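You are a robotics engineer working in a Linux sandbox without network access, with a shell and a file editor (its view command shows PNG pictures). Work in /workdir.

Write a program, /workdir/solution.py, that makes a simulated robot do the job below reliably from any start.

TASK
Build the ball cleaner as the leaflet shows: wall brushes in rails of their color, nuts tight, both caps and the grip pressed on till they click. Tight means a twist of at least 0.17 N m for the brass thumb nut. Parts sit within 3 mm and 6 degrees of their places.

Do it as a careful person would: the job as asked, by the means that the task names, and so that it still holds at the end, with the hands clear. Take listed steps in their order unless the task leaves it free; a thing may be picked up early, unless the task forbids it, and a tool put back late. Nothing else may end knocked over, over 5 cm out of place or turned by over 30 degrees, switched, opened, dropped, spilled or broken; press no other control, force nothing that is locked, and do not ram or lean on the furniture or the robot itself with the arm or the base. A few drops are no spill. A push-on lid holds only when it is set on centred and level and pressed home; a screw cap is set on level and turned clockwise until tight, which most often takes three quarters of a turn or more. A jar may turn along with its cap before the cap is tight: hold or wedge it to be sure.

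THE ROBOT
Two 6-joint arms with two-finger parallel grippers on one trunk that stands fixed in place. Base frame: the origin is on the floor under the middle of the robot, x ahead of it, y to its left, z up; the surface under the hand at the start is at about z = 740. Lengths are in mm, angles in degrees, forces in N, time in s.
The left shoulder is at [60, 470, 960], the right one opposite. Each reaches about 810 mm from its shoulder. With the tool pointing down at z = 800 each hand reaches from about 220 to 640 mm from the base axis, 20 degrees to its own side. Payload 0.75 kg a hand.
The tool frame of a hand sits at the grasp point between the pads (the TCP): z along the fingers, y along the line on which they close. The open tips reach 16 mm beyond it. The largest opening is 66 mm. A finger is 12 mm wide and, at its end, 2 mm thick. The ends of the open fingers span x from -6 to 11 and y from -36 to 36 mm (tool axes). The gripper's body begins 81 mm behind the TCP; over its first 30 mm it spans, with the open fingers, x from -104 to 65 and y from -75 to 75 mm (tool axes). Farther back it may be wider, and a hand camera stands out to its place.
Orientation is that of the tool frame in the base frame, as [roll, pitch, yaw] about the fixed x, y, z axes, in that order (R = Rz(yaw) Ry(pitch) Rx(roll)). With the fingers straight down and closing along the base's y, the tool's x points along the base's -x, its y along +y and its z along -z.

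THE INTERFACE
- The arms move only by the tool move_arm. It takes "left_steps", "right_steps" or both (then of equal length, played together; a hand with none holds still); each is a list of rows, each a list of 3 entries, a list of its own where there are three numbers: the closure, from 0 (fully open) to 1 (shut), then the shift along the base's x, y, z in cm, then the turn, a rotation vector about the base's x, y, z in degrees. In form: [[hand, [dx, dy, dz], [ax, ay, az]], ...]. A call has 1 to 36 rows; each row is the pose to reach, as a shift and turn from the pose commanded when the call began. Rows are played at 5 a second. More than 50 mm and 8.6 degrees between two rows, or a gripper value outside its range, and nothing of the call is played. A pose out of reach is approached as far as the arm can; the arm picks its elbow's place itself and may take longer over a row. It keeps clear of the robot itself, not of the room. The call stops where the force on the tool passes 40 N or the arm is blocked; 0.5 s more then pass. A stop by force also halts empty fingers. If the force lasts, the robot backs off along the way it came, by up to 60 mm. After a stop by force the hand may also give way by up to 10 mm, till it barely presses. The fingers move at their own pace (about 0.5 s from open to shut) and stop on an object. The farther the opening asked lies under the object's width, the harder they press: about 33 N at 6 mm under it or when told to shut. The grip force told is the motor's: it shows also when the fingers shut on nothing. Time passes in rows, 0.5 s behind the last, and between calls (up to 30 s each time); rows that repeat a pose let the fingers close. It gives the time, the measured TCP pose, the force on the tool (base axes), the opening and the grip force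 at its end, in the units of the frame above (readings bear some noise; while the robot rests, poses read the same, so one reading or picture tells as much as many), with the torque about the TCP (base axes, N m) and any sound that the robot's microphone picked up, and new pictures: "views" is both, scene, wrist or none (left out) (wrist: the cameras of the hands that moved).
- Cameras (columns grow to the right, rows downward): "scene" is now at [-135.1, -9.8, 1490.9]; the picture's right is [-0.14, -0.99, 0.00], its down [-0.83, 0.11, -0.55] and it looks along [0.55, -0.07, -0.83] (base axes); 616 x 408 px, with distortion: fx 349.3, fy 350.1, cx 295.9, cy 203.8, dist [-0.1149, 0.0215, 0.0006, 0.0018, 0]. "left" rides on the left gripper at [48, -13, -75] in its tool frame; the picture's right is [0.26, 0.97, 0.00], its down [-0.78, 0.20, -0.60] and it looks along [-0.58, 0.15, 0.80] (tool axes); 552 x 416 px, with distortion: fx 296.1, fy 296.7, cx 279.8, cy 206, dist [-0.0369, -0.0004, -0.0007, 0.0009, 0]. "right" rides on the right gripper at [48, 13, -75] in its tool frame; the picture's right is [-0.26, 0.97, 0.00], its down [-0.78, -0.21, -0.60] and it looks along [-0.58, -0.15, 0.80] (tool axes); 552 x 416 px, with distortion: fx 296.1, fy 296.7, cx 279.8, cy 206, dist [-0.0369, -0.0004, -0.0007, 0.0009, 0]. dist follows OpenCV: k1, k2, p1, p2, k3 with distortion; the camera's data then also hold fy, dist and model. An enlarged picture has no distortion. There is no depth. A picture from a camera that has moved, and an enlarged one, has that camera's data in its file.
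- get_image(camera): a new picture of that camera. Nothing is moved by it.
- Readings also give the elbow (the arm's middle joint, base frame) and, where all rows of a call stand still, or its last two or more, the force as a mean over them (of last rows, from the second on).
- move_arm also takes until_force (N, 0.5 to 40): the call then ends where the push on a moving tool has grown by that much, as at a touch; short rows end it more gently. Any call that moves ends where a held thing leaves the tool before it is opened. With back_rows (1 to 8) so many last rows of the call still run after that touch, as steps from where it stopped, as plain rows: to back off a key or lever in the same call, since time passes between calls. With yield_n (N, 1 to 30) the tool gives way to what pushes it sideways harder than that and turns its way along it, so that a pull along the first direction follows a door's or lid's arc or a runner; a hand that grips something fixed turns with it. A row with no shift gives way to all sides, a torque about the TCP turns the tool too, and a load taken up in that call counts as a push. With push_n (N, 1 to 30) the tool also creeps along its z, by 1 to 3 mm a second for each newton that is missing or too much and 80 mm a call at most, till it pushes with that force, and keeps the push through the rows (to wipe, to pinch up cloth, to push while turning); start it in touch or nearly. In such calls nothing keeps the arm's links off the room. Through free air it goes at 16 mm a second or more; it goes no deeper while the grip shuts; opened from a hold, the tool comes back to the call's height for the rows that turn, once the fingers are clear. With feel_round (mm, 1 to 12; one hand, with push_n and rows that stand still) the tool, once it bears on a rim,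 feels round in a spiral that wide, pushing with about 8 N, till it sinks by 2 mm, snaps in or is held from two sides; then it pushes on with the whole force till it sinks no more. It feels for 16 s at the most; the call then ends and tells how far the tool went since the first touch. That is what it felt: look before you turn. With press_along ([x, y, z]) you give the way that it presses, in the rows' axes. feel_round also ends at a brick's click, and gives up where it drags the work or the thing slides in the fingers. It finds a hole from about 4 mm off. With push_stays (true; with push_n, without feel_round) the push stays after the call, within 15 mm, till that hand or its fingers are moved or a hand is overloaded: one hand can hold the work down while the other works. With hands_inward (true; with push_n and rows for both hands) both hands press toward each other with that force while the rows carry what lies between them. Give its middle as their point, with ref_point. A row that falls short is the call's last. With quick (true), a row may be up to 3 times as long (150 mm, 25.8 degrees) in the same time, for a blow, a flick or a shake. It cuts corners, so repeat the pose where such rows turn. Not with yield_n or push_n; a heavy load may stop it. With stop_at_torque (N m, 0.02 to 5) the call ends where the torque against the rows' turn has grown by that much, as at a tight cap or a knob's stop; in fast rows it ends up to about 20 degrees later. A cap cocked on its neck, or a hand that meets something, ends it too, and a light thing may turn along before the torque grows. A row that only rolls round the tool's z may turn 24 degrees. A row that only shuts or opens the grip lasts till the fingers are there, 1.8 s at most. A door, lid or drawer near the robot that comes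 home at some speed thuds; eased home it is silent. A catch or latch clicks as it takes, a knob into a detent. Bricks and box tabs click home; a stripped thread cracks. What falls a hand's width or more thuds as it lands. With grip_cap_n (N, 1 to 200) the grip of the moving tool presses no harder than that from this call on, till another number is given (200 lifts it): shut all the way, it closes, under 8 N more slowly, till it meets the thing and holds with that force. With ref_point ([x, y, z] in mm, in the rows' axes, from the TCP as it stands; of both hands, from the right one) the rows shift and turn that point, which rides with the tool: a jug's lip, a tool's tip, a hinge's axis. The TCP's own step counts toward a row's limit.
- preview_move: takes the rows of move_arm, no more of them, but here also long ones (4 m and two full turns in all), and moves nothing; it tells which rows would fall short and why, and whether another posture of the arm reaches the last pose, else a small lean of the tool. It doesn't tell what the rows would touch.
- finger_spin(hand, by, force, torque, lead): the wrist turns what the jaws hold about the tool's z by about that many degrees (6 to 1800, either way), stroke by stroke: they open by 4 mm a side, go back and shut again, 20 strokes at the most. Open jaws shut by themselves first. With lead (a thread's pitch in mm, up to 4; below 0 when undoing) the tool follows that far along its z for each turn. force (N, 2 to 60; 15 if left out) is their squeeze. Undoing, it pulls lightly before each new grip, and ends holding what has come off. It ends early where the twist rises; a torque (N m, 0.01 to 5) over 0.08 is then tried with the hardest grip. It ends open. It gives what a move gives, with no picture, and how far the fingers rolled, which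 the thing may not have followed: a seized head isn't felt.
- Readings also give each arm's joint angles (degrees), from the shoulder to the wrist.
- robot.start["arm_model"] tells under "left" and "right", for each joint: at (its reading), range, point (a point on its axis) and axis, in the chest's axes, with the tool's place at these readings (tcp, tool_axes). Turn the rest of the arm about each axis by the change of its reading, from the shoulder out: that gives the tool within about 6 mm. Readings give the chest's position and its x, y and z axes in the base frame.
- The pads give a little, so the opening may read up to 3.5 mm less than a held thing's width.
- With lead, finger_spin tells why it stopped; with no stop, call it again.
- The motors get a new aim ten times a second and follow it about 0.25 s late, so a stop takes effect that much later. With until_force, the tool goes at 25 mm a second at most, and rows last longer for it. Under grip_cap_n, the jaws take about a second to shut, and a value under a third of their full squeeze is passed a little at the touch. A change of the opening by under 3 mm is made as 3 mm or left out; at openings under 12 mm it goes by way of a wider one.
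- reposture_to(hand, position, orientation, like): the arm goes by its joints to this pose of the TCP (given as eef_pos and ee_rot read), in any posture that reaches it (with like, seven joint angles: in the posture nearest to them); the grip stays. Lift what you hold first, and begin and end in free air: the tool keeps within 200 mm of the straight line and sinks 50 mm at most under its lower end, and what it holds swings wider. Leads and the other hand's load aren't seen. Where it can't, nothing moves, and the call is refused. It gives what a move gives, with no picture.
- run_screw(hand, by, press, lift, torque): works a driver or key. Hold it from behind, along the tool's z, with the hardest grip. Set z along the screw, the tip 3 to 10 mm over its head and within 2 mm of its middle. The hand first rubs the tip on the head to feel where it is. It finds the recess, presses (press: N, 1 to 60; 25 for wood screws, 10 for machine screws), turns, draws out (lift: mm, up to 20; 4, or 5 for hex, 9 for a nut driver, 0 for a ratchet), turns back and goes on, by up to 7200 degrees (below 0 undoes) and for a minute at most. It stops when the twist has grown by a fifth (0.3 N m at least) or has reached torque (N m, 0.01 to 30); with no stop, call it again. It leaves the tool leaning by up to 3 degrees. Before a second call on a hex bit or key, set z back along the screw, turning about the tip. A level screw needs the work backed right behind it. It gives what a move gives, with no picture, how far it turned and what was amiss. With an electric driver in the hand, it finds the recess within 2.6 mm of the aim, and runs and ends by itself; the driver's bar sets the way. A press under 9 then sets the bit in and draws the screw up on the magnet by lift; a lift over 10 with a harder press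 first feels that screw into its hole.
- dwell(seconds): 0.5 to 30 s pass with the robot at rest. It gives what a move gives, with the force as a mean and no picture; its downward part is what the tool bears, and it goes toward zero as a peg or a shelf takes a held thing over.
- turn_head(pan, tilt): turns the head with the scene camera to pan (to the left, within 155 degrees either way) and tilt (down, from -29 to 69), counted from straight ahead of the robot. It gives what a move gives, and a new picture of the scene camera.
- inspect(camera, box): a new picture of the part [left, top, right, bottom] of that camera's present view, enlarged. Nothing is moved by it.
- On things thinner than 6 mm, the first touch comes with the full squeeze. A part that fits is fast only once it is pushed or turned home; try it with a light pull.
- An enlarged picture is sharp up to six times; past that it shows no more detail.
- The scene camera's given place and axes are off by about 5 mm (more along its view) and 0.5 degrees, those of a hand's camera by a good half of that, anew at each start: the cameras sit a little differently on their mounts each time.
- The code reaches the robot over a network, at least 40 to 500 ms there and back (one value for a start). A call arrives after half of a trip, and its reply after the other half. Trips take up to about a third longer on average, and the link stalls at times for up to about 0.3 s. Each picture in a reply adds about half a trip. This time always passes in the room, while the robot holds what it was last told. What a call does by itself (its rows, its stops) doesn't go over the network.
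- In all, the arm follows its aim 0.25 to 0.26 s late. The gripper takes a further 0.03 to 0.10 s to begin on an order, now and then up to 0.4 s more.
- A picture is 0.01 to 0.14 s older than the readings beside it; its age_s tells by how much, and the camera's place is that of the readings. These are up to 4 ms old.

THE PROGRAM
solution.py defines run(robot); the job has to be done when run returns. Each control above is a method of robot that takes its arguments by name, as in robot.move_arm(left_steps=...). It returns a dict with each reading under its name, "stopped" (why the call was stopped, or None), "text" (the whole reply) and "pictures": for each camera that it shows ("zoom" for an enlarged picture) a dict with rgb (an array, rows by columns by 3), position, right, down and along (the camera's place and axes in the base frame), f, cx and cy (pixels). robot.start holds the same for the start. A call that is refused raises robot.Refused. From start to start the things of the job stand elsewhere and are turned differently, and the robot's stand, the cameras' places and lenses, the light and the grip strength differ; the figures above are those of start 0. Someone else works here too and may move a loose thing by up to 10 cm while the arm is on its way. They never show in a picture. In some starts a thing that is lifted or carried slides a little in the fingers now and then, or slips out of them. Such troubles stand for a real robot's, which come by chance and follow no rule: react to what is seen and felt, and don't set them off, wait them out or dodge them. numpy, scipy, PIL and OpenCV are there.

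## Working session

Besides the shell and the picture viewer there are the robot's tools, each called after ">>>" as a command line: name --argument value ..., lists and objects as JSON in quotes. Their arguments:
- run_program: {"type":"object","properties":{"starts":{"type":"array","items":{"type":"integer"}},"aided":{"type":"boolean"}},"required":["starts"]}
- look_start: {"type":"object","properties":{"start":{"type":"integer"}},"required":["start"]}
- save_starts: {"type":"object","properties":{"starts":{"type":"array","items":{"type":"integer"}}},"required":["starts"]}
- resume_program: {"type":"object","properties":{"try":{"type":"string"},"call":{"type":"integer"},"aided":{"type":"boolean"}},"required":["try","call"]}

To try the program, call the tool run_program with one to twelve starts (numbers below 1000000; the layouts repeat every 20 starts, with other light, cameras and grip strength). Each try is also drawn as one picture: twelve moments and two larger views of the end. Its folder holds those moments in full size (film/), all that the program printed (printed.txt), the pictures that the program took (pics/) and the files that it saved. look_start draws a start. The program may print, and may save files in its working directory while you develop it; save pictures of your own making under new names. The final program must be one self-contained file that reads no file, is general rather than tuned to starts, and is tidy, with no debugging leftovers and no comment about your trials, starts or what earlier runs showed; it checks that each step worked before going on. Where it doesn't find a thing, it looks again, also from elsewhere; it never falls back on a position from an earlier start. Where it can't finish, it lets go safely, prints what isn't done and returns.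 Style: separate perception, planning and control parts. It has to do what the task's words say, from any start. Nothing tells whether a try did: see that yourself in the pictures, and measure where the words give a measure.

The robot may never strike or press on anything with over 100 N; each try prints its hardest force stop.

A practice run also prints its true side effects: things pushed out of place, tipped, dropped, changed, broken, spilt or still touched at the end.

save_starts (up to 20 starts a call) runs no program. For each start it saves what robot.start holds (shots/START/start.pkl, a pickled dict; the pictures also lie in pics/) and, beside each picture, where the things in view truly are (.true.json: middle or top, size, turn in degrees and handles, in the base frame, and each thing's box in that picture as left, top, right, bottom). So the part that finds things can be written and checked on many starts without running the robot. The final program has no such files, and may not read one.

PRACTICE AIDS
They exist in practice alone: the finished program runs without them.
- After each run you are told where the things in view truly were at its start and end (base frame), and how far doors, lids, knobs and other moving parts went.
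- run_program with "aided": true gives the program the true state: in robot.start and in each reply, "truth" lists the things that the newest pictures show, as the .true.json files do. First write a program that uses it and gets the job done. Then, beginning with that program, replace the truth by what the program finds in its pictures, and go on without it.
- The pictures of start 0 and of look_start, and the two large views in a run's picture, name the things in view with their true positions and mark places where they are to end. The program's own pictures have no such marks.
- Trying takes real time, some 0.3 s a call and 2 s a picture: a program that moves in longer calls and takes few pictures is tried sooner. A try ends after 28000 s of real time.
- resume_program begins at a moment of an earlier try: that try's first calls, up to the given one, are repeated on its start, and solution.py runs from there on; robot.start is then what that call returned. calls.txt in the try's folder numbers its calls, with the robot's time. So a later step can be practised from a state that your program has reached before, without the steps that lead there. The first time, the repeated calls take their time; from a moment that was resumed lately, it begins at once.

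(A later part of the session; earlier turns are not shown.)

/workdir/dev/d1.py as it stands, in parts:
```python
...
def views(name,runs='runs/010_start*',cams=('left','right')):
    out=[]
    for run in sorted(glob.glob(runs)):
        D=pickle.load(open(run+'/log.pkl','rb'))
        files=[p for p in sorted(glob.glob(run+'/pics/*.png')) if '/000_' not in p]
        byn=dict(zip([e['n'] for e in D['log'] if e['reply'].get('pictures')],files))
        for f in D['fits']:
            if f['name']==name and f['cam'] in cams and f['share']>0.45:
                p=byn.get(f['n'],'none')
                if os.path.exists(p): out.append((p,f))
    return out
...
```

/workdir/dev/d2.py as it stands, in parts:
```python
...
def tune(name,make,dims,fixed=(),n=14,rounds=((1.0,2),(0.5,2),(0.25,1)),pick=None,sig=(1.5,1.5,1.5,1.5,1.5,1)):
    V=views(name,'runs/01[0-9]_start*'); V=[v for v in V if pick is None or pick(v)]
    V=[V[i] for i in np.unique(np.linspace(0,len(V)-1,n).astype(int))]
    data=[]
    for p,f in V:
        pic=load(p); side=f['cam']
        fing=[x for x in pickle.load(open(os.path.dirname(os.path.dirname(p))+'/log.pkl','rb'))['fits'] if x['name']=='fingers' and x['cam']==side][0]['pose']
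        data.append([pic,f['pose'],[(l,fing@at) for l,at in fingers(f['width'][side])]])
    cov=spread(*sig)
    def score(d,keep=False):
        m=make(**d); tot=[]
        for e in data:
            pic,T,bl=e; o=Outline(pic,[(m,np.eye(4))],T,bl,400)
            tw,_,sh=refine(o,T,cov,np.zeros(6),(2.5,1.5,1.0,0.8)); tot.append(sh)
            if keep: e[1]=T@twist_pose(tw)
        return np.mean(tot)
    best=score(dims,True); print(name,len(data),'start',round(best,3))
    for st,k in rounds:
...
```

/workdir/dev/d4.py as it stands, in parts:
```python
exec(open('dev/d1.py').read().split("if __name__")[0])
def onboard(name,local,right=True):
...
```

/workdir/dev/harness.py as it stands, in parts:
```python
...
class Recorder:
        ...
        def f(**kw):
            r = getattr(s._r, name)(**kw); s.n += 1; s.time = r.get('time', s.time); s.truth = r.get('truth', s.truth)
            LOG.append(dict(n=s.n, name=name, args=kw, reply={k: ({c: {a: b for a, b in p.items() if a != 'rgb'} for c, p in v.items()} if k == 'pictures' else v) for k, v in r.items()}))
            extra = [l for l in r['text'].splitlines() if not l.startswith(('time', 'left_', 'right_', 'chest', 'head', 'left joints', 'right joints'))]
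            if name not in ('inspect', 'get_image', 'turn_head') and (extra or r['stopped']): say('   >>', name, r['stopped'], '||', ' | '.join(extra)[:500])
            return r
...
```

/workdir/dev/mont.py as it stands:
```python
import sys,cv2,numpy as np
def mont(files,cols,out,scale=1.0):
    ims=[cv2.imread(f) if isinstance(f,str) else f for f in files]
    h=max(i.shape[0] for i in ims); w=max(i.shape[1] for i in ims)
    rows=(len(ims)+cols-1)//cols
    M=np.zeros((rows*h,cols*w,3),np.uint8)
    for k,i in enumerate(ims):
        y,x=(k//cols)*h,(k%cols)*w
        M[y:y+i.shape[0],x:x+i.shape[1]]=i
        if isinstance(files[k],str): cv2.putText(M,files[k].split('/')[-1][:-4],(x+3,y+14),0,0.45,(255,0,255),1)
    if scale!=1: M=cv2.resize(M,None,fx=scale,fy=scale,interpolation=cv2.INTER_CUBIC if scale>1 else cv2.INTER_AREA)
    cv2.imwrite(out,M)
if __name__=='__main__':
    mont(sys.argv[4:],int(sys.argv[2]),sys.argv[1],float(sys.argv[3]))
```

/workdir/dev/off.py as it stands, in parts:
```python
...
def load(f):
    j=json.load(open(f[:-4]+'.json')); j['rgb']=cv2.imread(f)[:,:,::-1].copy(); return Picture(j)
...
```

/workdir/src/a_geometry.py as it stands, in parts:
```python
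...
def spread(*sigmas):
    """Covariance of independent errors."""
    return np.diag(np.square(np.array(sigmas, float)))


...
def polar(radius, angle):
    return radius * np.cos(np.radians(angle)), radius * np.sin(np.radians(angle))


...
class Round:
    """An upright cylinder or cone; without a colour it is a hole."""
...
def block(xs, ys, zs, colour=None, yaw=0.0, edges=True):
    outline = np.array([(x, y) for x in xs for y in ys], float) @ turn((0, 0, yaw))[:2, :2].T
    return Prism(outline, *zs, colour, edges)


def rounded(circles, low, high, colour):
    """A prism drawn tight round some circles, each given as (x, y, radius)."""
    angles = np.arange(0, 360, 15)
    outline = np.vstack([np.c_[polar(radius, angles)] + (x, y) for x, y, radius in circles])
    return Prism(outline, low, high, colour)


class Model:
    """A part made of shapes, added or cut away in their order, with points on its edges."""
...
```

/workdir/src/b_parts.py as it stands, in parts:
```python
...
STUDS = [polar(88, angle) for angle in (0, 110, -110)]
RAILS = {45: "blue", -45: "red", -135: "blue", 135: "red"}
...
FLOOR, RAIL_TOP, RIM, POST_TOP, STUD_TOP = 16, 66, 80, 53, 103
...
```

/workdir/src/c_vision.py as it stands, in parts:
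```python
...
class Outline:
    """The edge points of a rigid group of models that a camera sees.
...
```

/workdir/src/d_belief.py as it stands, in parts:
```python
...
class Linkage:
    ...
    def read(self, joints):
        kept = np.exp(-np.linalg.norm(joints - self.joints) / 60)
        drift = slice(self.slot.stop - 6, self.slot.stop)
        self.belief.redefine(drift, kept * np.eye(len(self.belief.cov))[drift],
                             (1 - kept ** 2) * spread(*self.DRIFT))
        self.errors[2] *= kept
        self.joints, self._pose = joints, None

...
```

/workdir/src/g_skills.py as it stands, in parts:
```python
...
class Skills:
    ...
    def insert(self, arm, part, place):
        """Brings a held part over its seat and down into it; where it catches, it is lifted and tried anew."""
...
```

```bash
cd /workdir && cat > dev/d6.py <<'E'
exec(open('dev/d2.py').read())
def tub(base,br,bh,wall,lip,ro,ri,post,pr,boss,SR,sh,sr,r0,r1,rw,s0,s1,sw,sl,rt,RIM=78,FL=16):
    c=base-br; studs=[polar(SR,a) for a in(0,110,-110)]
    s=[rounded([(x,y,br) for x in(-c,c) for y in(-c,c)],0,bh,'g'),Round(wall,bh,lip,'g'),Round(ro,lip,RIM,'g'),Round(ri,FL,RIM),Round(pr,FL,post,'g')]
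    for at in studs: s+=[Round(boss,bh,RIM,'g',at),Round(sr,RIM,sh,'s',at)]
    for a in RAILS: s+=[block((r0,r1),(-rw,rw),(FL,rt),'r',a),block((s0,s1),(-sw,sw),(FL,rt),None,a),block((r0-1,s0+1),(-sl,sl),(FL,rt),None,a)]
    return Model(s,3,1)
ims=[]
ims+=tune('tub',tub,dict(base=95,br=19,bh=10,wall=74,lip=73,ro=79,ri=70,post=53,pr=4,boss=11,SR=88,sh=102,sr=3,r0=56.25,r1=68.25,rw=24.5,s0=59.25,s1=66.25,sw=20.5,sl=16,rt=65),('base','SR'),n=16,rounds=((1.0,1),(0.5,2)),pick=lambda v:v[1]['group']==1 and v[1]['share']>0.58,sig=(2,2,2,1,1,1))
def lid(R,h,i,po,ph,pi,px,er,ei): return Model([Round(R,0,h,'c'),Round(i,0,h),Round(po,h,ph,'c',(px,0)),Round(pi,0,ph,None,(px,0))]+[x for at in STUDS for x in(Round(er,0,h,'c',at),Round(ei,0,h,None,at))],3)
ims+=tune('lid',lid,dict(R=79,h=5,i=10,po=24.5,ph=17,pi=21.5,px=-46,er=11,ei=4.2),(),n=16,rounds=((0.5,2),(0.25,1)),sig=(2,2,2,1,1,1))
mont(ims,5,'/tmp/m.png')
E
time python3 dev/d6.py
```

```text
Traceback (most recent call last):
  File "/workdir/dev/d6.py", line 9, in <module>
    ims+=tune('tub',tub,dict(base=95,br=19,bh=10,wall=74,lip=73,ro=79,ri=70,post=53,pr=4,boss=11,SR=88,sh=102,sr=3,r0=56.25,r1=68.25,rw=24.5,s0=59.25,s1=66.25,sw=20.5,sl=16,rt=65),('base','SR'),n=16,rounds=((1.0,1),(0.5,2)),pick=lambda v:v[1]['group']==1 and v[1]['share']>0.58,sig=(2,2,2,1,1,1))
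         ~~~~^^^^^^^^^^^^^^^^^^^^^^^^^^^^^^^^^^^^^^^^^^^^^^^^^^^^^^^^^^^^^^^^^^^^^^^^^^^^^^^^^^^^^^^^^^^^^^^^^^^^^^^^^^^^^^^^^^^^^^^^^^^^^^^^^^^^^^^^^^^^^^^^^^^^^^^^^^^^^^^^^^^^^^^^^^^^^^^^^^^^^^^^^^^^^^^^^^^^^^^^^^^^^^^^^^^^^^^^^^^^^^^^^^^^^^^^^^^^^^^^^^^^^^^^^^^^^^^^^^^^^^^^^^^^^^^^^^^^^^^^^^^
  File "<string>", line 18, in tune
  File "<string>", line 15, in score
  File "/workdir/src/c_vision.py", line 213, in refine
    offsets, strengths = outline.picture.edges_across(pixels, normals, int(3 * window) + 1)
                         ~~~~~~~~~~~~~~~~~~~~~~~~~~~~^^^^^^^^^^^^^^^^^^^^^^^^^^^^^^^^^^^^^^
  File "/workdir/src/c_vision.py", line 88, in edges_across
    tones = tones + cv2.remap(self.smooth, xs, ys, cv2.INTER_LINEAR, borderMode=cv2.BORDER_REPLICATE)
                    ~~~~~~~~~^^^^^^^^^^^^^^^^^^^^^^^^^^^^^^^^^^^^^^^^^^^^^^^^^^^^^^^^^^^^^^^^^^^^^^^^
cv2.error: OpenCV(4.12.0) /io/opencv/modules/imgproc/src/imgwarp.cpp:1703: error: (-215:Assertion failed) !_map1.empty() in function 'remap'


real	0m0.800s
user	0m0.861s
sys	0m0.087s
```

```bash
cd /workdir && python3 - <<'E'
s=open('dev/d2.py').read()
s=s.replace("    cov=spread(*sig)\n","    cov=spread(*sig); m0=make(**dims); ok=[len(Outline(e[0],[(m0,np.eye(4))],e[1],e[2],400))>40 for e in data]; print([v[0] for v,o in zip(V,ok) if not o]); data=[e for e,o in zip(data,ok) if o]; V=[v for v,o in zip(V,ok) if o]\n")
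open('dev/d2.py','w').write(s)
E
time python3 dev/d6.py
```

```text
['runs/010_start0/pics/044_zoom.png', 'runs/010_start4/pics/045_zoom.png', 'runs/010_start5/pics/050_zoom.png']
tub 13 start 0.628
tub 0.696 {'base': 95, 'br': 19.5, 'bh': 8.5, 'wall': 75.0, 'lip': 72.5, 'ro': 79, 'ri': 70, 'post': 56.0, 'pr': 4, 'boss': 11, 'SR': 88, 'sh': 101.0, 'sr': 3, 'r0': 56.25, 'r1': 70.25, 'rw': 24.5, 's0': 59.75, 's1': 66.25, 'sw': 19.5, 'sl': 16, 'rt': 64.0}
   z over board []
['runs/010_start0/pics/067_zoom.png']
lid 15 start 0.396
lid 0.465 {'R': 77.5, 'h': 4.5, 'i': 10, 'po': 24.5, 'ph': 16.5, 'pi': 22.0, 'px': -45.5, 'er': 11, 'ei': 4.2}
   z over board [18.6 18.2 18.3 17.9]
real	0m24.763s
user	0m24.787s
sys	0m0.120s
```

```bash
cd /workdir && python3 - <<'E'
s=open('dev/d1.py').read()
s=s.replace("p=byn.get(f['n'],'none')","p=byn.get(f['n'],'none')\n                if f['cam']!='scene' and f['cam'] not in p: p=byn.get(f['n']-1,'none')")
open('dev/d1.py','w').write(s)
s=open('dev/d6.py').read()
s=s.replace("mont(ims,5","""ims+=tune('seal ring',lambda R,i,h,er,ei:Model([Round(R,0,h,'c'),Round(i,0,h)]+[x for at in STUDS for x in(Round(er,0,h,'c',at),Round(ei,0,h,None,at))],3),dict(R=79,i=70,h=5,er=11,ei=4.2),('h',),n=16,rounds=((0.5,2),(0.25,1)),sig=(2,2,2,1,1,1))
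ims+=tune('floor brush',lambda R,h,r,H,i:Model([Round(R,0,h,'black'),Round(45,h,13,'yellow',edges=False),Round(r,h,H,'black'),Round(i,0,H)]),dict(R=47,h=2.5,r=11.5,H=24,i=4.4),('R','H'),rounds=((0.5,2),(0.25,1)),sig=(2,2,2,1,1,1))
ims+=tune('rotor',lambda pr,pt,p0,p1,r,h,sr,sh,sq,qh,nr:Model([block((0,pr),(-pt,pt),(p0,p1),'o',a) for a in(60,180,-60)]+[Round(r,0,h,'o'),Round(sr,h,sh,'s'),block((-sq,sq),(-sq,sq),(sh,qh),'s'),Round(nr,qh,87.5,'s')]),dict(pr=44,pt=1.75,p0=1.5,p1=28,r=10,h=31.5,sr=6,sh=69,sq=4.25,qh=80.5,nr=3),('pr',),rounds=((1,1),(0.5,2),(0.25,1)),n=20,sig=(2,2,2,1,1,1))
mont(ims,5""")
open('dev/d6.py','w').write(s)
E
time python3 dev/d6.py; python3 -c "
import cv2; im=cv2.imread('/tmp/m.png'); cv2.imwrite('/tmp/m.png',cv2.resize(im,None,fx=.9,fy=.9,interpolation=cv2.INTER_AREA))"
```

```text
[]
tub 16 start 0.607
tub 0.674 {'base': 95, 'br': 19.5, 'bh': 8.0, 'wall': 74, 'lip': 72.5, 'ro': 79, 'ri': 70, 'post': 53, 'pr': 4, 'boss': 11, 'SR': 88, 'sh': 102, 'sr': 3, 'r0': 56.75, 'r1': 69.25, 'rw': 24.5, 's0': 61.25, 's1': 66.25, 'sw': 20.0, 'sl': 16, 'rt': 64.0}
   z over board []
[]
lid 16 start 0.462
lid 0.64 {'R': 79, 'h': 4.5, 'i': 10.25, 'po': 25.25, 'ph': 16.5, 'pi': 22.25, 'px': -46.25, 'er': 11.5, 'ei': 3.7}
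   z over board [16.1 15.8 15.8 15.9]
[]
seal ring 16 start 0.628
seal ring 0.675 {'R': 79.75, 'i': 70.5, 'h': 5, 'er': 11, 'ei': 3.95}
   z over board [14.4 12.5 13.4 10.7 12.1 11.6]
[]
floor brush 12 start 0.692
floor brush 0.692 {'R': 47, 'h': 2.5, 'r': 11.5, 'H': 24, 'i': 4.4}
   z over board [-0.  -0.1  0.6  0.2]
[]
rotor 18 start 0.592
rotor 0.634 {'pr': 44, 'pt': 1.75, 'p0': 1.0, 'p1': 28, 'r': 10.5, 'h': 29.5, 'sr': 6, 'sh': 69, 'sq': 4.25, 'qh': 79.5, 'nr': 3}
   z over board [-0.4 -0.7 -1.  -0.9]
real	0m42.771s
user	0m42.740s
sys	0m0.164s
```

View /tmp/m.png

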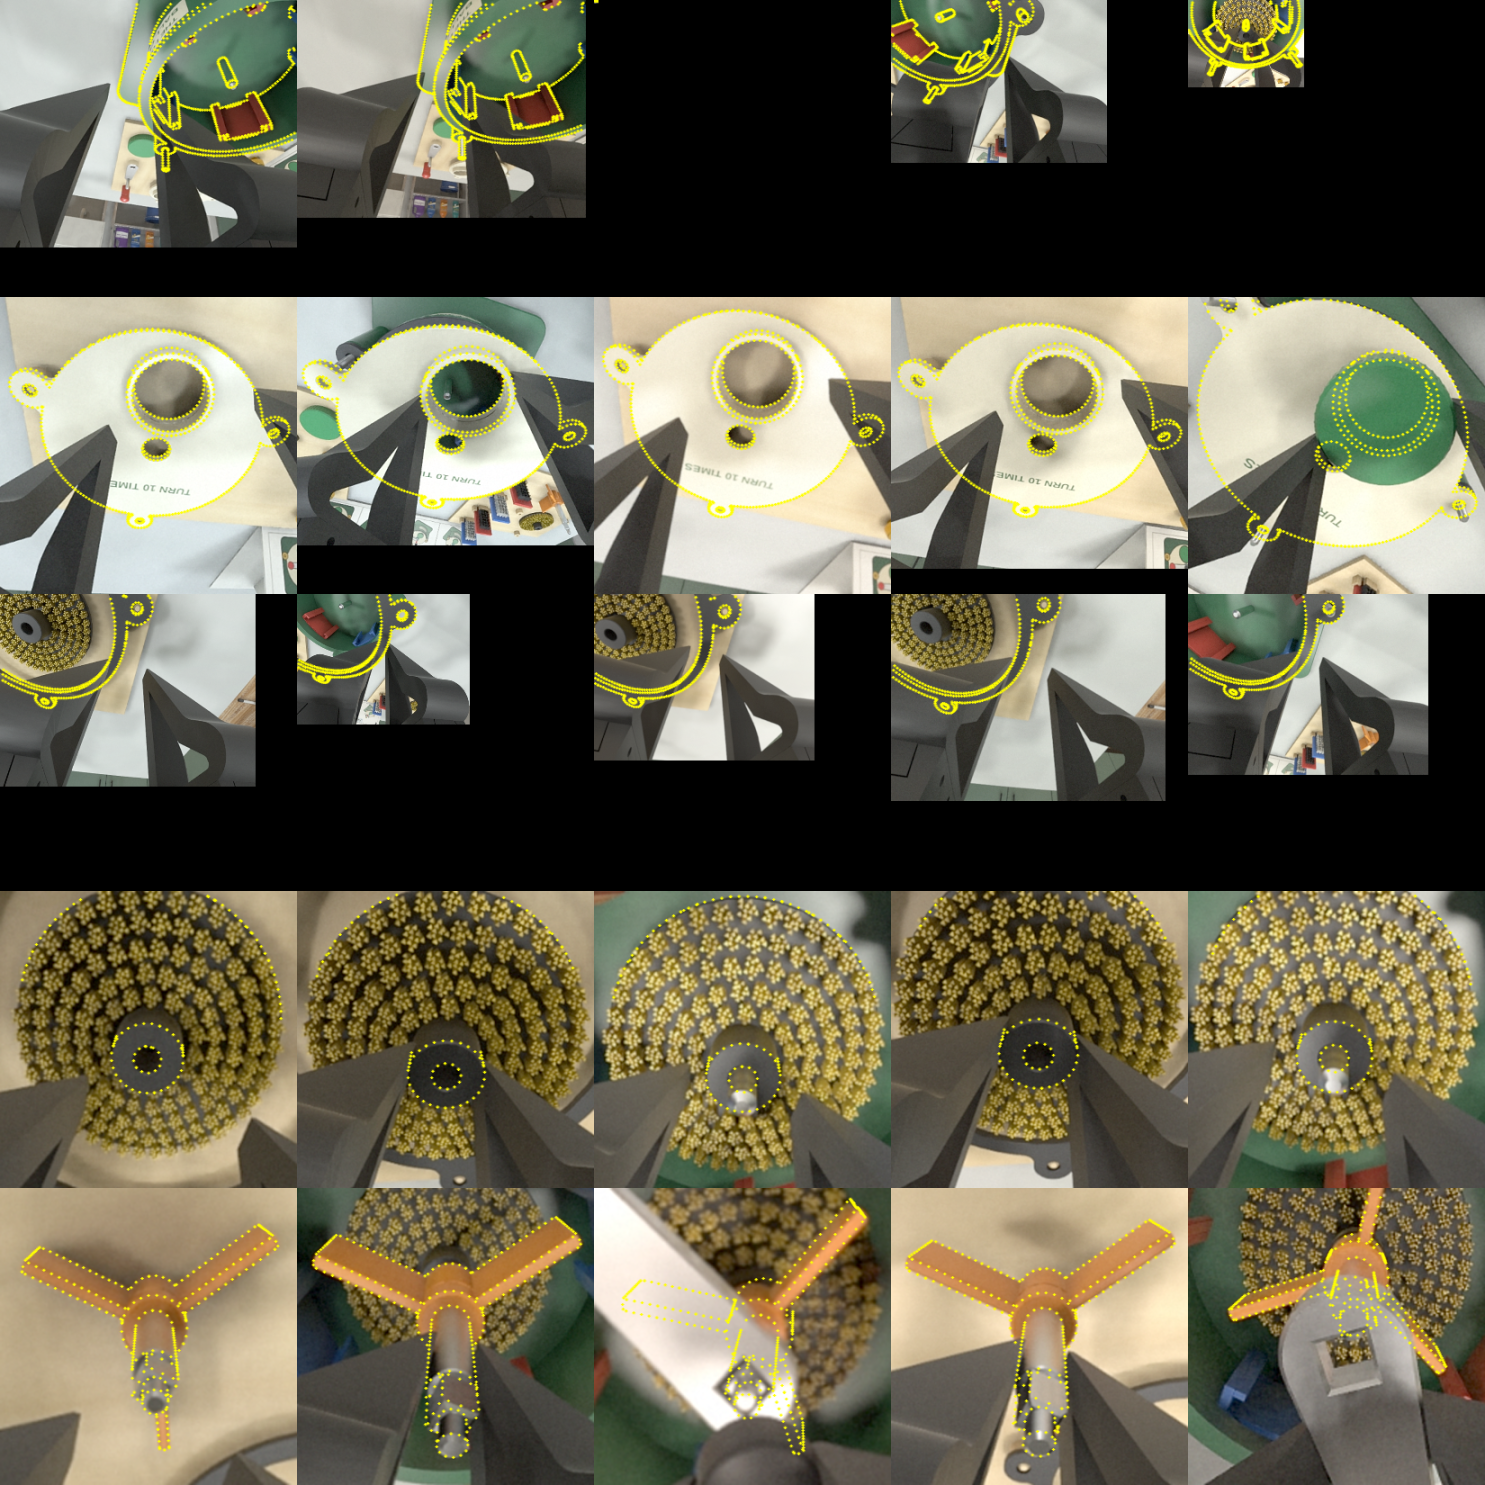

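```bash
cd /workdir && grep -h "TRUTH.*wall" runs/010_start3/say.txt runs/010_start6/say.txt | awk '{$1="";$2="";print}' | sort -u | cut -c1-130 | head -9; grep -h "TRUTH rotor" runs/010_start[27]/say.txt | cut -c1-140 | head -8; sed -n '/TAKE nut/,$p' runs/010_start4/say.txt | cut -c1-150 | head -75
```

```text
  TRUTH blue wall brush [-44.6 -43.9 16.5] -135.0 {'size': [40.0, 16.0, 60.0], 'tilt': 0, 'foot_top_z': [756.0, 816.0]}
  TRUTH blue wall brush [-44.6 -43.9 16.5] -135.0 {'size': [40.0, 16.0, 60.0], 'tilt': 1, 'foot_top_z': [756.0, 816.0]}
  TRUTH blue wall brush [44.5 43.5 16.5] 45.0 {'size': [40.0, 16.0, 60.0], 'tilt': 0, 'foot_top_z': [756.0, 816.0]}
  TRUTH blue wall brush [44.6 44.5 16.5] 45.0 {'size': [40.0, 16.0, 60.0], 'tilt': 1, 'foot_top_z': [756.0, 816.0]}
  TRUTH red wall brush [ 44.2 -44.3 16.5] -45.0 {'size': [40.0, 16.0, 60.0], 'tilt': 0, 'foot_top_z': [756.0, 816.0]}
  TRUTH red wall brush [-43.2 44.7 16.5] 135.0 {'size': [40.0, 16.0, 60.0], 'tilt': 0, 'foot_top_z': [756.0, 816.0]}
  TRUTH red wall brush [-44.2 44.9 16.5] 135.0 {'size': [40.0, 16.0, 60.0], 'tilt': 1, 'foot_top_z': [756.0, 816.0]}
[66 106.9]    TRUTH rotor [ 0.  -0.1 40.5] 0.0 {'size': [78.0, 68.0, 88.0], 'tilt': 0, 'foot_top_z': [780.0, 868.0]}
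[92 139.7]    TRUTH rotor [-0.3 -2.1 40.5] 0.0 {'size': [78.0, 68.0, 88.0], 'tilt': 3, 'foot_top_z': [778.0, 871.0]}
[116 171.7]    TRUTH rotor [-0.3 -2.3 41.5] -1.0 {'size': [78.0, 68.0, 88.0], 'tilt': 4, 'foot_top_z': [778.0, 871.0]}
[150 216.2]    TRUTH rotor [-1.1 -1.9 40.5] -11.0 {'size': [78.0, 68.0, 88.0], 'tilt': 3, 'foot_top_z': [778.0, 871.0]}
[152 221.0]    TRUTH rotor [-1.1 -1.9 40.5] -11.0 {'size': [78.0, 68.0, 88.0], 'tilt': 3, 'foot_top_z': [778.0, 871.0]}
[73 124.9]    TRUTH rotor [-0.2 -0.4 40.5] 0.0 {'size': [78.0, 68.0, 88.0], 'tilt': 0, 'foot_top_z': [780.0, 868.0]}
[96 158.5]    TRUTH rotor [-0.6 -2.4 41.5] 0.0 {'size': [78.0, 68.0, 88.0], 'tilt': 4, 'foot_top_z': [778.0, 871.0]}
[72 121.2] ===== TAKE nut right [ 0  0 11] 200 34
[73 126.2] move r by [ 373.7 -154.   -62. ] off [5.4 0.4 6.8] Fz 2.4 w 43.4
[74 126.2]   fit right board+ share 0.72 n 69 twist [2.2 1.6 0.1 0.  0.8 0.3] 0.1s 
[74 126.2]   fit right nut share 0.83 n 39 twist [ 0.4  0.   0.3  0.1 -0.1 -0. ] 0.0s 
[75 128.6] move r by [ -8.8  -1.8 -31.1] off [-2.5  2.5 -1.2] Fz 2.3 w 43.4
[76 129.8] move r by [ 2.5 -2.5  1.1] off [-1.  -2.2 -2.4] Fz 1.1 w 43.4
[77 131.0] move r by [1.  2.2 2.3] off [-1.1  1.  -1.5] Fz -2.9 w 43.4
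[78 131.0]   fit right board+ share 0.64 n 103 twist [-0.4 -0.5  0.9  0.1 -0.5 -0.2] 0.1s 
[78 131.0]   fit right nut share 0.68 n 72 twist [-0.4  0.1 -0.5  0.2 -0.4 -0. ] 0.0s 
[79 132.9] move r by [  2.3  -0.9 -16.5] off [-1.  -1.3  2.6] Fz 2.9 w 43.4
[80 134.2] move r by [ 1.   1.3 -2.6] off [ 1.3 -0.1 -0.6] Fz 3.2 w 43.4
[81 135.3] move r by [-1.3  0.1  0.6] off [0.9 2.8 0.4] Fz -2.8 w 43.4
[82 136.9] grip right 0 -> 22.4 33.0 [12.8  7.  -0.2]
[83 138.5] move r by [-0. -0. 28.] off [-1.9 -1.3 -7. ] Fz -3.7 w 22.4
[84 138.5]   fit right nut share 0.70 n 53 twist [-0.   0.2  0.9  2.5 -0.5 -0. ] 0.1s 
[84 138.5]   in hand [ 1.7  0.9  0.7  2.5 -0.6 -0. ]
[86 144.2] move r by [-275.8  -79.5   -8.9] off [1.9 2.  5. ] Fz 2.7 w 22.4
[87 144.2]   fit right nut share 0.69 n 51 twist [-0.5  0.1 -0.3  0.4  0.3 -0. ] 0.1s 
[88 146.4] move r by [ -2.7  -2.9 -20.8] off [-1.3 -1.   0.4] Fz 2.9 w 22.4
[89 147.6] move r by [ 1.3  1.  -0.4] off [-1.6 -1.  -0.8] Fz 2.5 w 22.4
[90 147.6]   fit right nut share 0.71 n 53 twist [ 0.2 -0.  -0.   0.  -0.3  0. ] 0.1s 
[91 149.4] move r by [ 1.7  1.  -3.3] off [1.2 0.1 0.4] Fz 4.5 w 22.4
[92 150.6] move r by [-1.2 -0.1 -0.4] off [0.6 1.3 0.7] Fz -1.5 w 22.4
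[93 151.8] move r by [-0.6 -1.3 -0.7] off [-0.8  0.2  0.3] Fz -1.2 w 22.4
[93 151.8]   before lower [ 0.8 -0.5  3.3 -0.1 -0.3 -0. ] aside [0 0]
[94 153.4] move r by [ 0.8 -0.2 -7.3] off [3.7 3.6 6.7] Fz 16.0 w 22.4 C
[94 153.4]   LOWERED nut [-5.2 -2.4  2.8 -0.7  1.3  0.3] F [-7.8 -4.1 16. ]
[95 154.8] move r by [-3.7 -3.6  7.1] off [1.6 0.6 1.7] Fz -6.0 w 22.4
[96 155.9] move r by [-1.6 -0.6 -1.7] off [-1.6 -1.1 -1.9] Fz 2.3 w 22.4
[97 155.9]   fit right nut share 0.63 n 56 twist [ 1.1  0.3  0.5  0.8 -3.1  0. ] 0.1s 
[98 157.8] move r by [ 1.4  1.  -2.6] off [ 2.1 -1.8 -0.3] Fz 2.2 w 22.4
[99 159.0] move r by [-2.1  1.8  0.3] off [-0.1  2.9  2.1] Fz -5.5 w 22.4
[100 160.2] move r by [ 0.1 -2.9 -2.1] off [-0.8 -1.2 -1.9] Fz 2.2 w 22.4
[100 160.2]   before lower [ 1.4  0.9  3.9  0.1 -0.5 -0.2] aside [0 0]
[101 161.8] move r by [ 0.8  1.2 -7.9] off [3.2 1.7 6.9] Fz 15.8 w 22.4 C
[101 161.8]   LOWERED nut [-4.1 -0.6  3.  -0.3  1.4  0.1] F [-7.3 -4.4 15.8]
[102 163.2] move r by [-3.2 -1.7  7.1] off [1.  1.  1.5] Fz -6.8 w 22.1
[103 164.4] move r by [-1.1 -1.  -1.5] off [-0.2 -0.6 -0.7] Fz 2.7 w 22.1
[104 164.4]   fit right nut share 0.66 n 53 twist [ 0.7  0.3  0.4  0.6 -2.7 -0. ] 0.1s 
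[105 166.3] move r by [-0.   0.5 -3.8] off [ 0.8  0.4 -0.2] Fz 2.0 w 22.1
[106 167.5] move r by [-0.8 -0.4  0.2] off [1.  1.  1.6] Fz -5.2 w 22.1
[107 168.7] move r by [-1.  -1.  -1.6] off [-0.9 -0.8 -1.1] Fz 1.5 w 22.1
[107 168.7]   before lower [ 1.2  0.5  4.9  0.2 -0.4 -0.1] aside [0 0]
[108 170.3] move r by [ 0.9  0.8 -8.9] off [2.3 1.8 7. ] Fz 18.4 w 22.1 C
[108 170.3]   LOWERED nut [-3.2 -1.   3.1 -0.5  1.2 -0.1] F [-8.8 -5.2 18.4]
[109 171.9] move r by [-2.3 -1.8  7. ] off [-2.2  0.4  1.4] Fz -7.2 w 22.1
[110 173.1] move r by [ 2.2 -0.4 -1.4] off [-0.8 -2.5 -3.2] Fz 1.9 w 22.1
[111 173.1]   fit right nut share 0.67 n 53 twist [ 1.   0.4  0.5  0.8 -3.  -0. ] 0.1s 
[112 175.0] move r by [-0.1  2.2 -1.4] off [1.1 0.8 0.2] Fz 1.5 w 22.1
[113 176.2] move r by [-1.1 -0.8 -0.2] off [0.8 1.4 0.7] Fz -1.7 w 22.1
[114 177.4] move r by [-0.8 -1.4 -0.7] off [-0.3 -0.7 -0.2] Fz -3.3 w 22.1
[114 177.4]   before lower [ 1.3  0.6  5.8 -0.1 -0.1 -0.3] aside [0.8 0. ]
[114 177.4] EXC Traceback (most recent call last):
  File "solution.py", line 1753, in dev_run
    try: main(REC)
         ~~~~^^^^^
  File "solution.py", line 1857, in main
    else: job.do(steps(name)[0])
          ~~~~~~^^^^^^^^^^^^^^^^
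  File "solution.py", line 1684, in do
    if self.fit(part, step):
       ~~~~~~~~^^^^^^^^^^^^
  File "solution.py", line 1668, in fit
    self.skills.insert(arm, part, place)
    ~~~~~~~~~~~~~~~~~~^^^^^^^^^^^^^^^^^^
  File "solution.py", line 1571, in insert
    height = min(self.lower(arm, part, place, aside), place.entry + 3)
                 ~~~~~~~~~~^^^^^^^^^^^^^^^^^^^^^^^^^
  File "solution.py", line 1787, in lower
    h = _lower(self, arm, part, place, aside)
  File "solution.py", line 1557, in lower
    self.move({arm: arm.line(place.tool_for(part, height, aside))}, 5, free=False)
                    ~~~~~~~~^^^^^^^^^^^^^^^^^^^^^^^^^^^^^^^^^^^^^
  File "solution.py", line 1317, in line
    raise Halt(f"the {self.side} arm cannot reach {goal[:3, 3].round()}")
```

```bash
cd /workdir && ls runs | head -20 | tr '\n' ' '; ls runs/001_start0/pics/*.png | tr '\n' ' '; grep -n inspect runs/00[12]_start0/calls.txt | head -20; ls pics | head; ls /tmp/*.png | head -40 | tr '\n' ' '
```

```text
002_start0 003_start0 004_start0 005_start0 006_start0 006_start1 007_start0 007_start1 007_start2 007_start3 007_start4 007_start5 007_start6 007_start7 008_start0 008_start2 009_start0 009_start2 010_start0 010_start1 2:2 1.9 s inspect
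3:3 2.4 s inspect
4:4 2.9 s inspect
5:5 3.4 s inspect
6:6 3.9 s inspect
/tmp/a.png /tmp/b.png /tmp/c.png /tmp/m.png ls: cannot access 'runs/001_start0/pics/*.png': No such file or directory
```

```bash
cd /workdir && for r in 002 003; do echo $r; ls runs/${r}_start0/pics/*.png | xargs -n1 basename | tr '\n' ' '; grep -n "inspect" runs/${r}_start0/solution.py | head -8 | cut -c1-200; done
```

```text
002
000_left.png 000_right.png 000_scene.png 001_scene.png 002_zoom.png 003_zoom.png 004_zoom.png 005_zoom.png 006_zoom.png 10:        r = robot.inspect(camera='scene', box=box)
003
000_left.png 000_right.png 000_scene.png 004_scene.png 005_zoom.png 006_zoom.png 007_zoom.png 008_zoom.png 009_zoom.png 010_zoom.png 011_zoom.png 012_zoom.png 013_zoom.png 014_zoom.png 015_left.png 017_left.png 33:    def zoom(s,c,box,tag=''): return s.rec(s.r.inspect(camera=c,box=box),tag)
```

```bash
cd /workdir && python3 dev/mont.py /tmp/m.png 3 0.5 runs/002_start0/pics/00[2-6]_zoom.png runs/003_start0/pics/00[5-9]_zoom.png runs/003_start0/pics/01[0-4]_zoom.png
```

```text
(no output)
```

View /tmp/m.png

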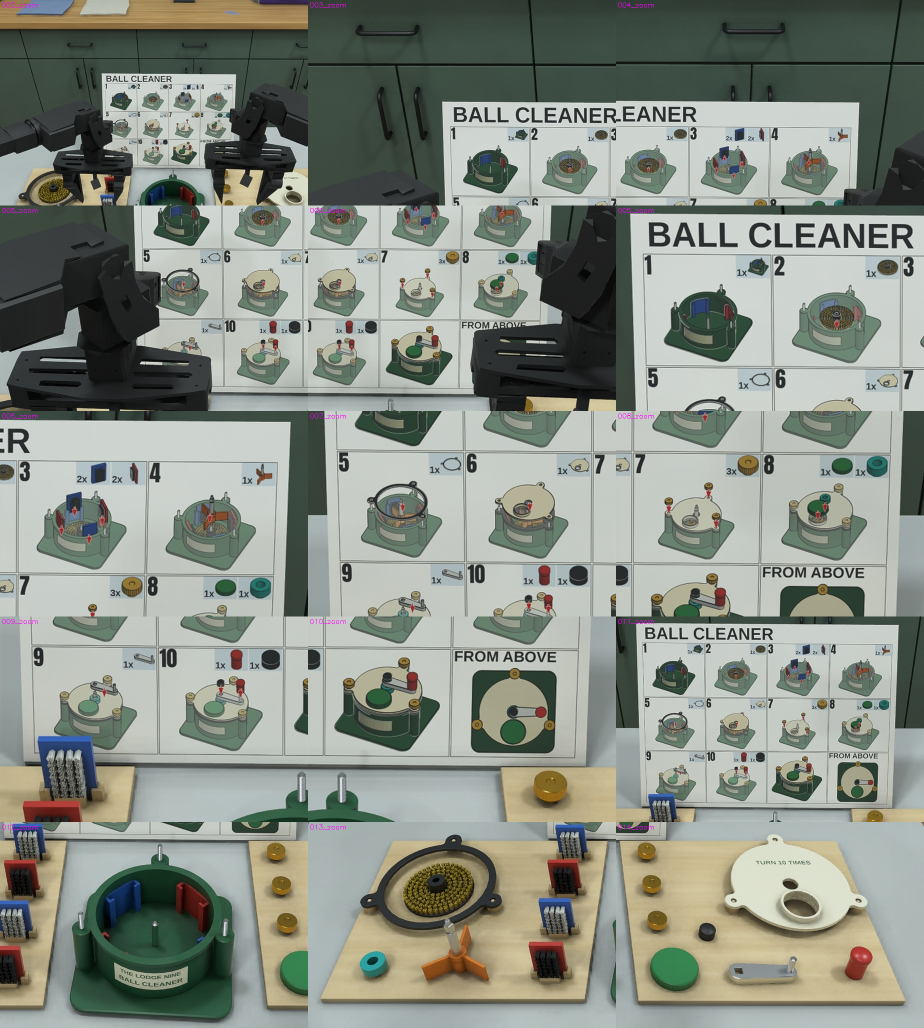

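```bash
cd /workdir && python3 - <<'E'
import json,cv2,sys,numpy as np
sys.path.insert(0,'dev'); from mont import mont
ims=[]
for s in range(20):
    d=json.load(open(f'shots/{s}/pics/000_scene.true.json')); t=[x for x in d['things'] if 'tub' in x['name']][0]
    b=t['box']; im=cv2.imread(f'shots/{s}/pics/000_scene.png')[int(b[1]):int(b[3]),int(b[0]):int(b[2])]
    ims.append((255*(cv2.resize(im,(130,130),interpolation=cv2.INTER_CUBIC)/255.)**.6).astype(np.uint8)); print(s,t['centre'][:2],t['yaw']+90,end=' | ')
mont(ims,10,'/tmp/m.png')
E
```

```text
0 [515.0, 11.0] -4.0 | 1 [493.0, 20.0] -6.0 | 2 [500.0, -2.0] 0.0 | 3 [478.0, 12.0] -2.0 | 4 [488.0, -1.0] -3.0 | 5 [509.0, -1.0] -3.0 | 6 [519.0, 9.0] 0.0 | 7 [519.0, 3.0] 8.0 | 8 [530.0, 9.0] 1.0 | 9 [479.0, 21.0] 0.0 | 10 [543.0, 1.0] 3.0 | 11 [531.0, -4.0] -1.0 | 12 [482.0, 1.0] 5.0 | 13 [507.0, 3.0] 4.0 | 14 [529.0, 18.0] -4.0 | 15 [488.0, 14.0] 0.0 | 16 [501.0, 27.0] 1.0 | 17 [509.0, 8.0] 5.0 | 18 [539.0, -2.0] -4.0 | 19 [535.0, 7.0] 9.0 | 
```

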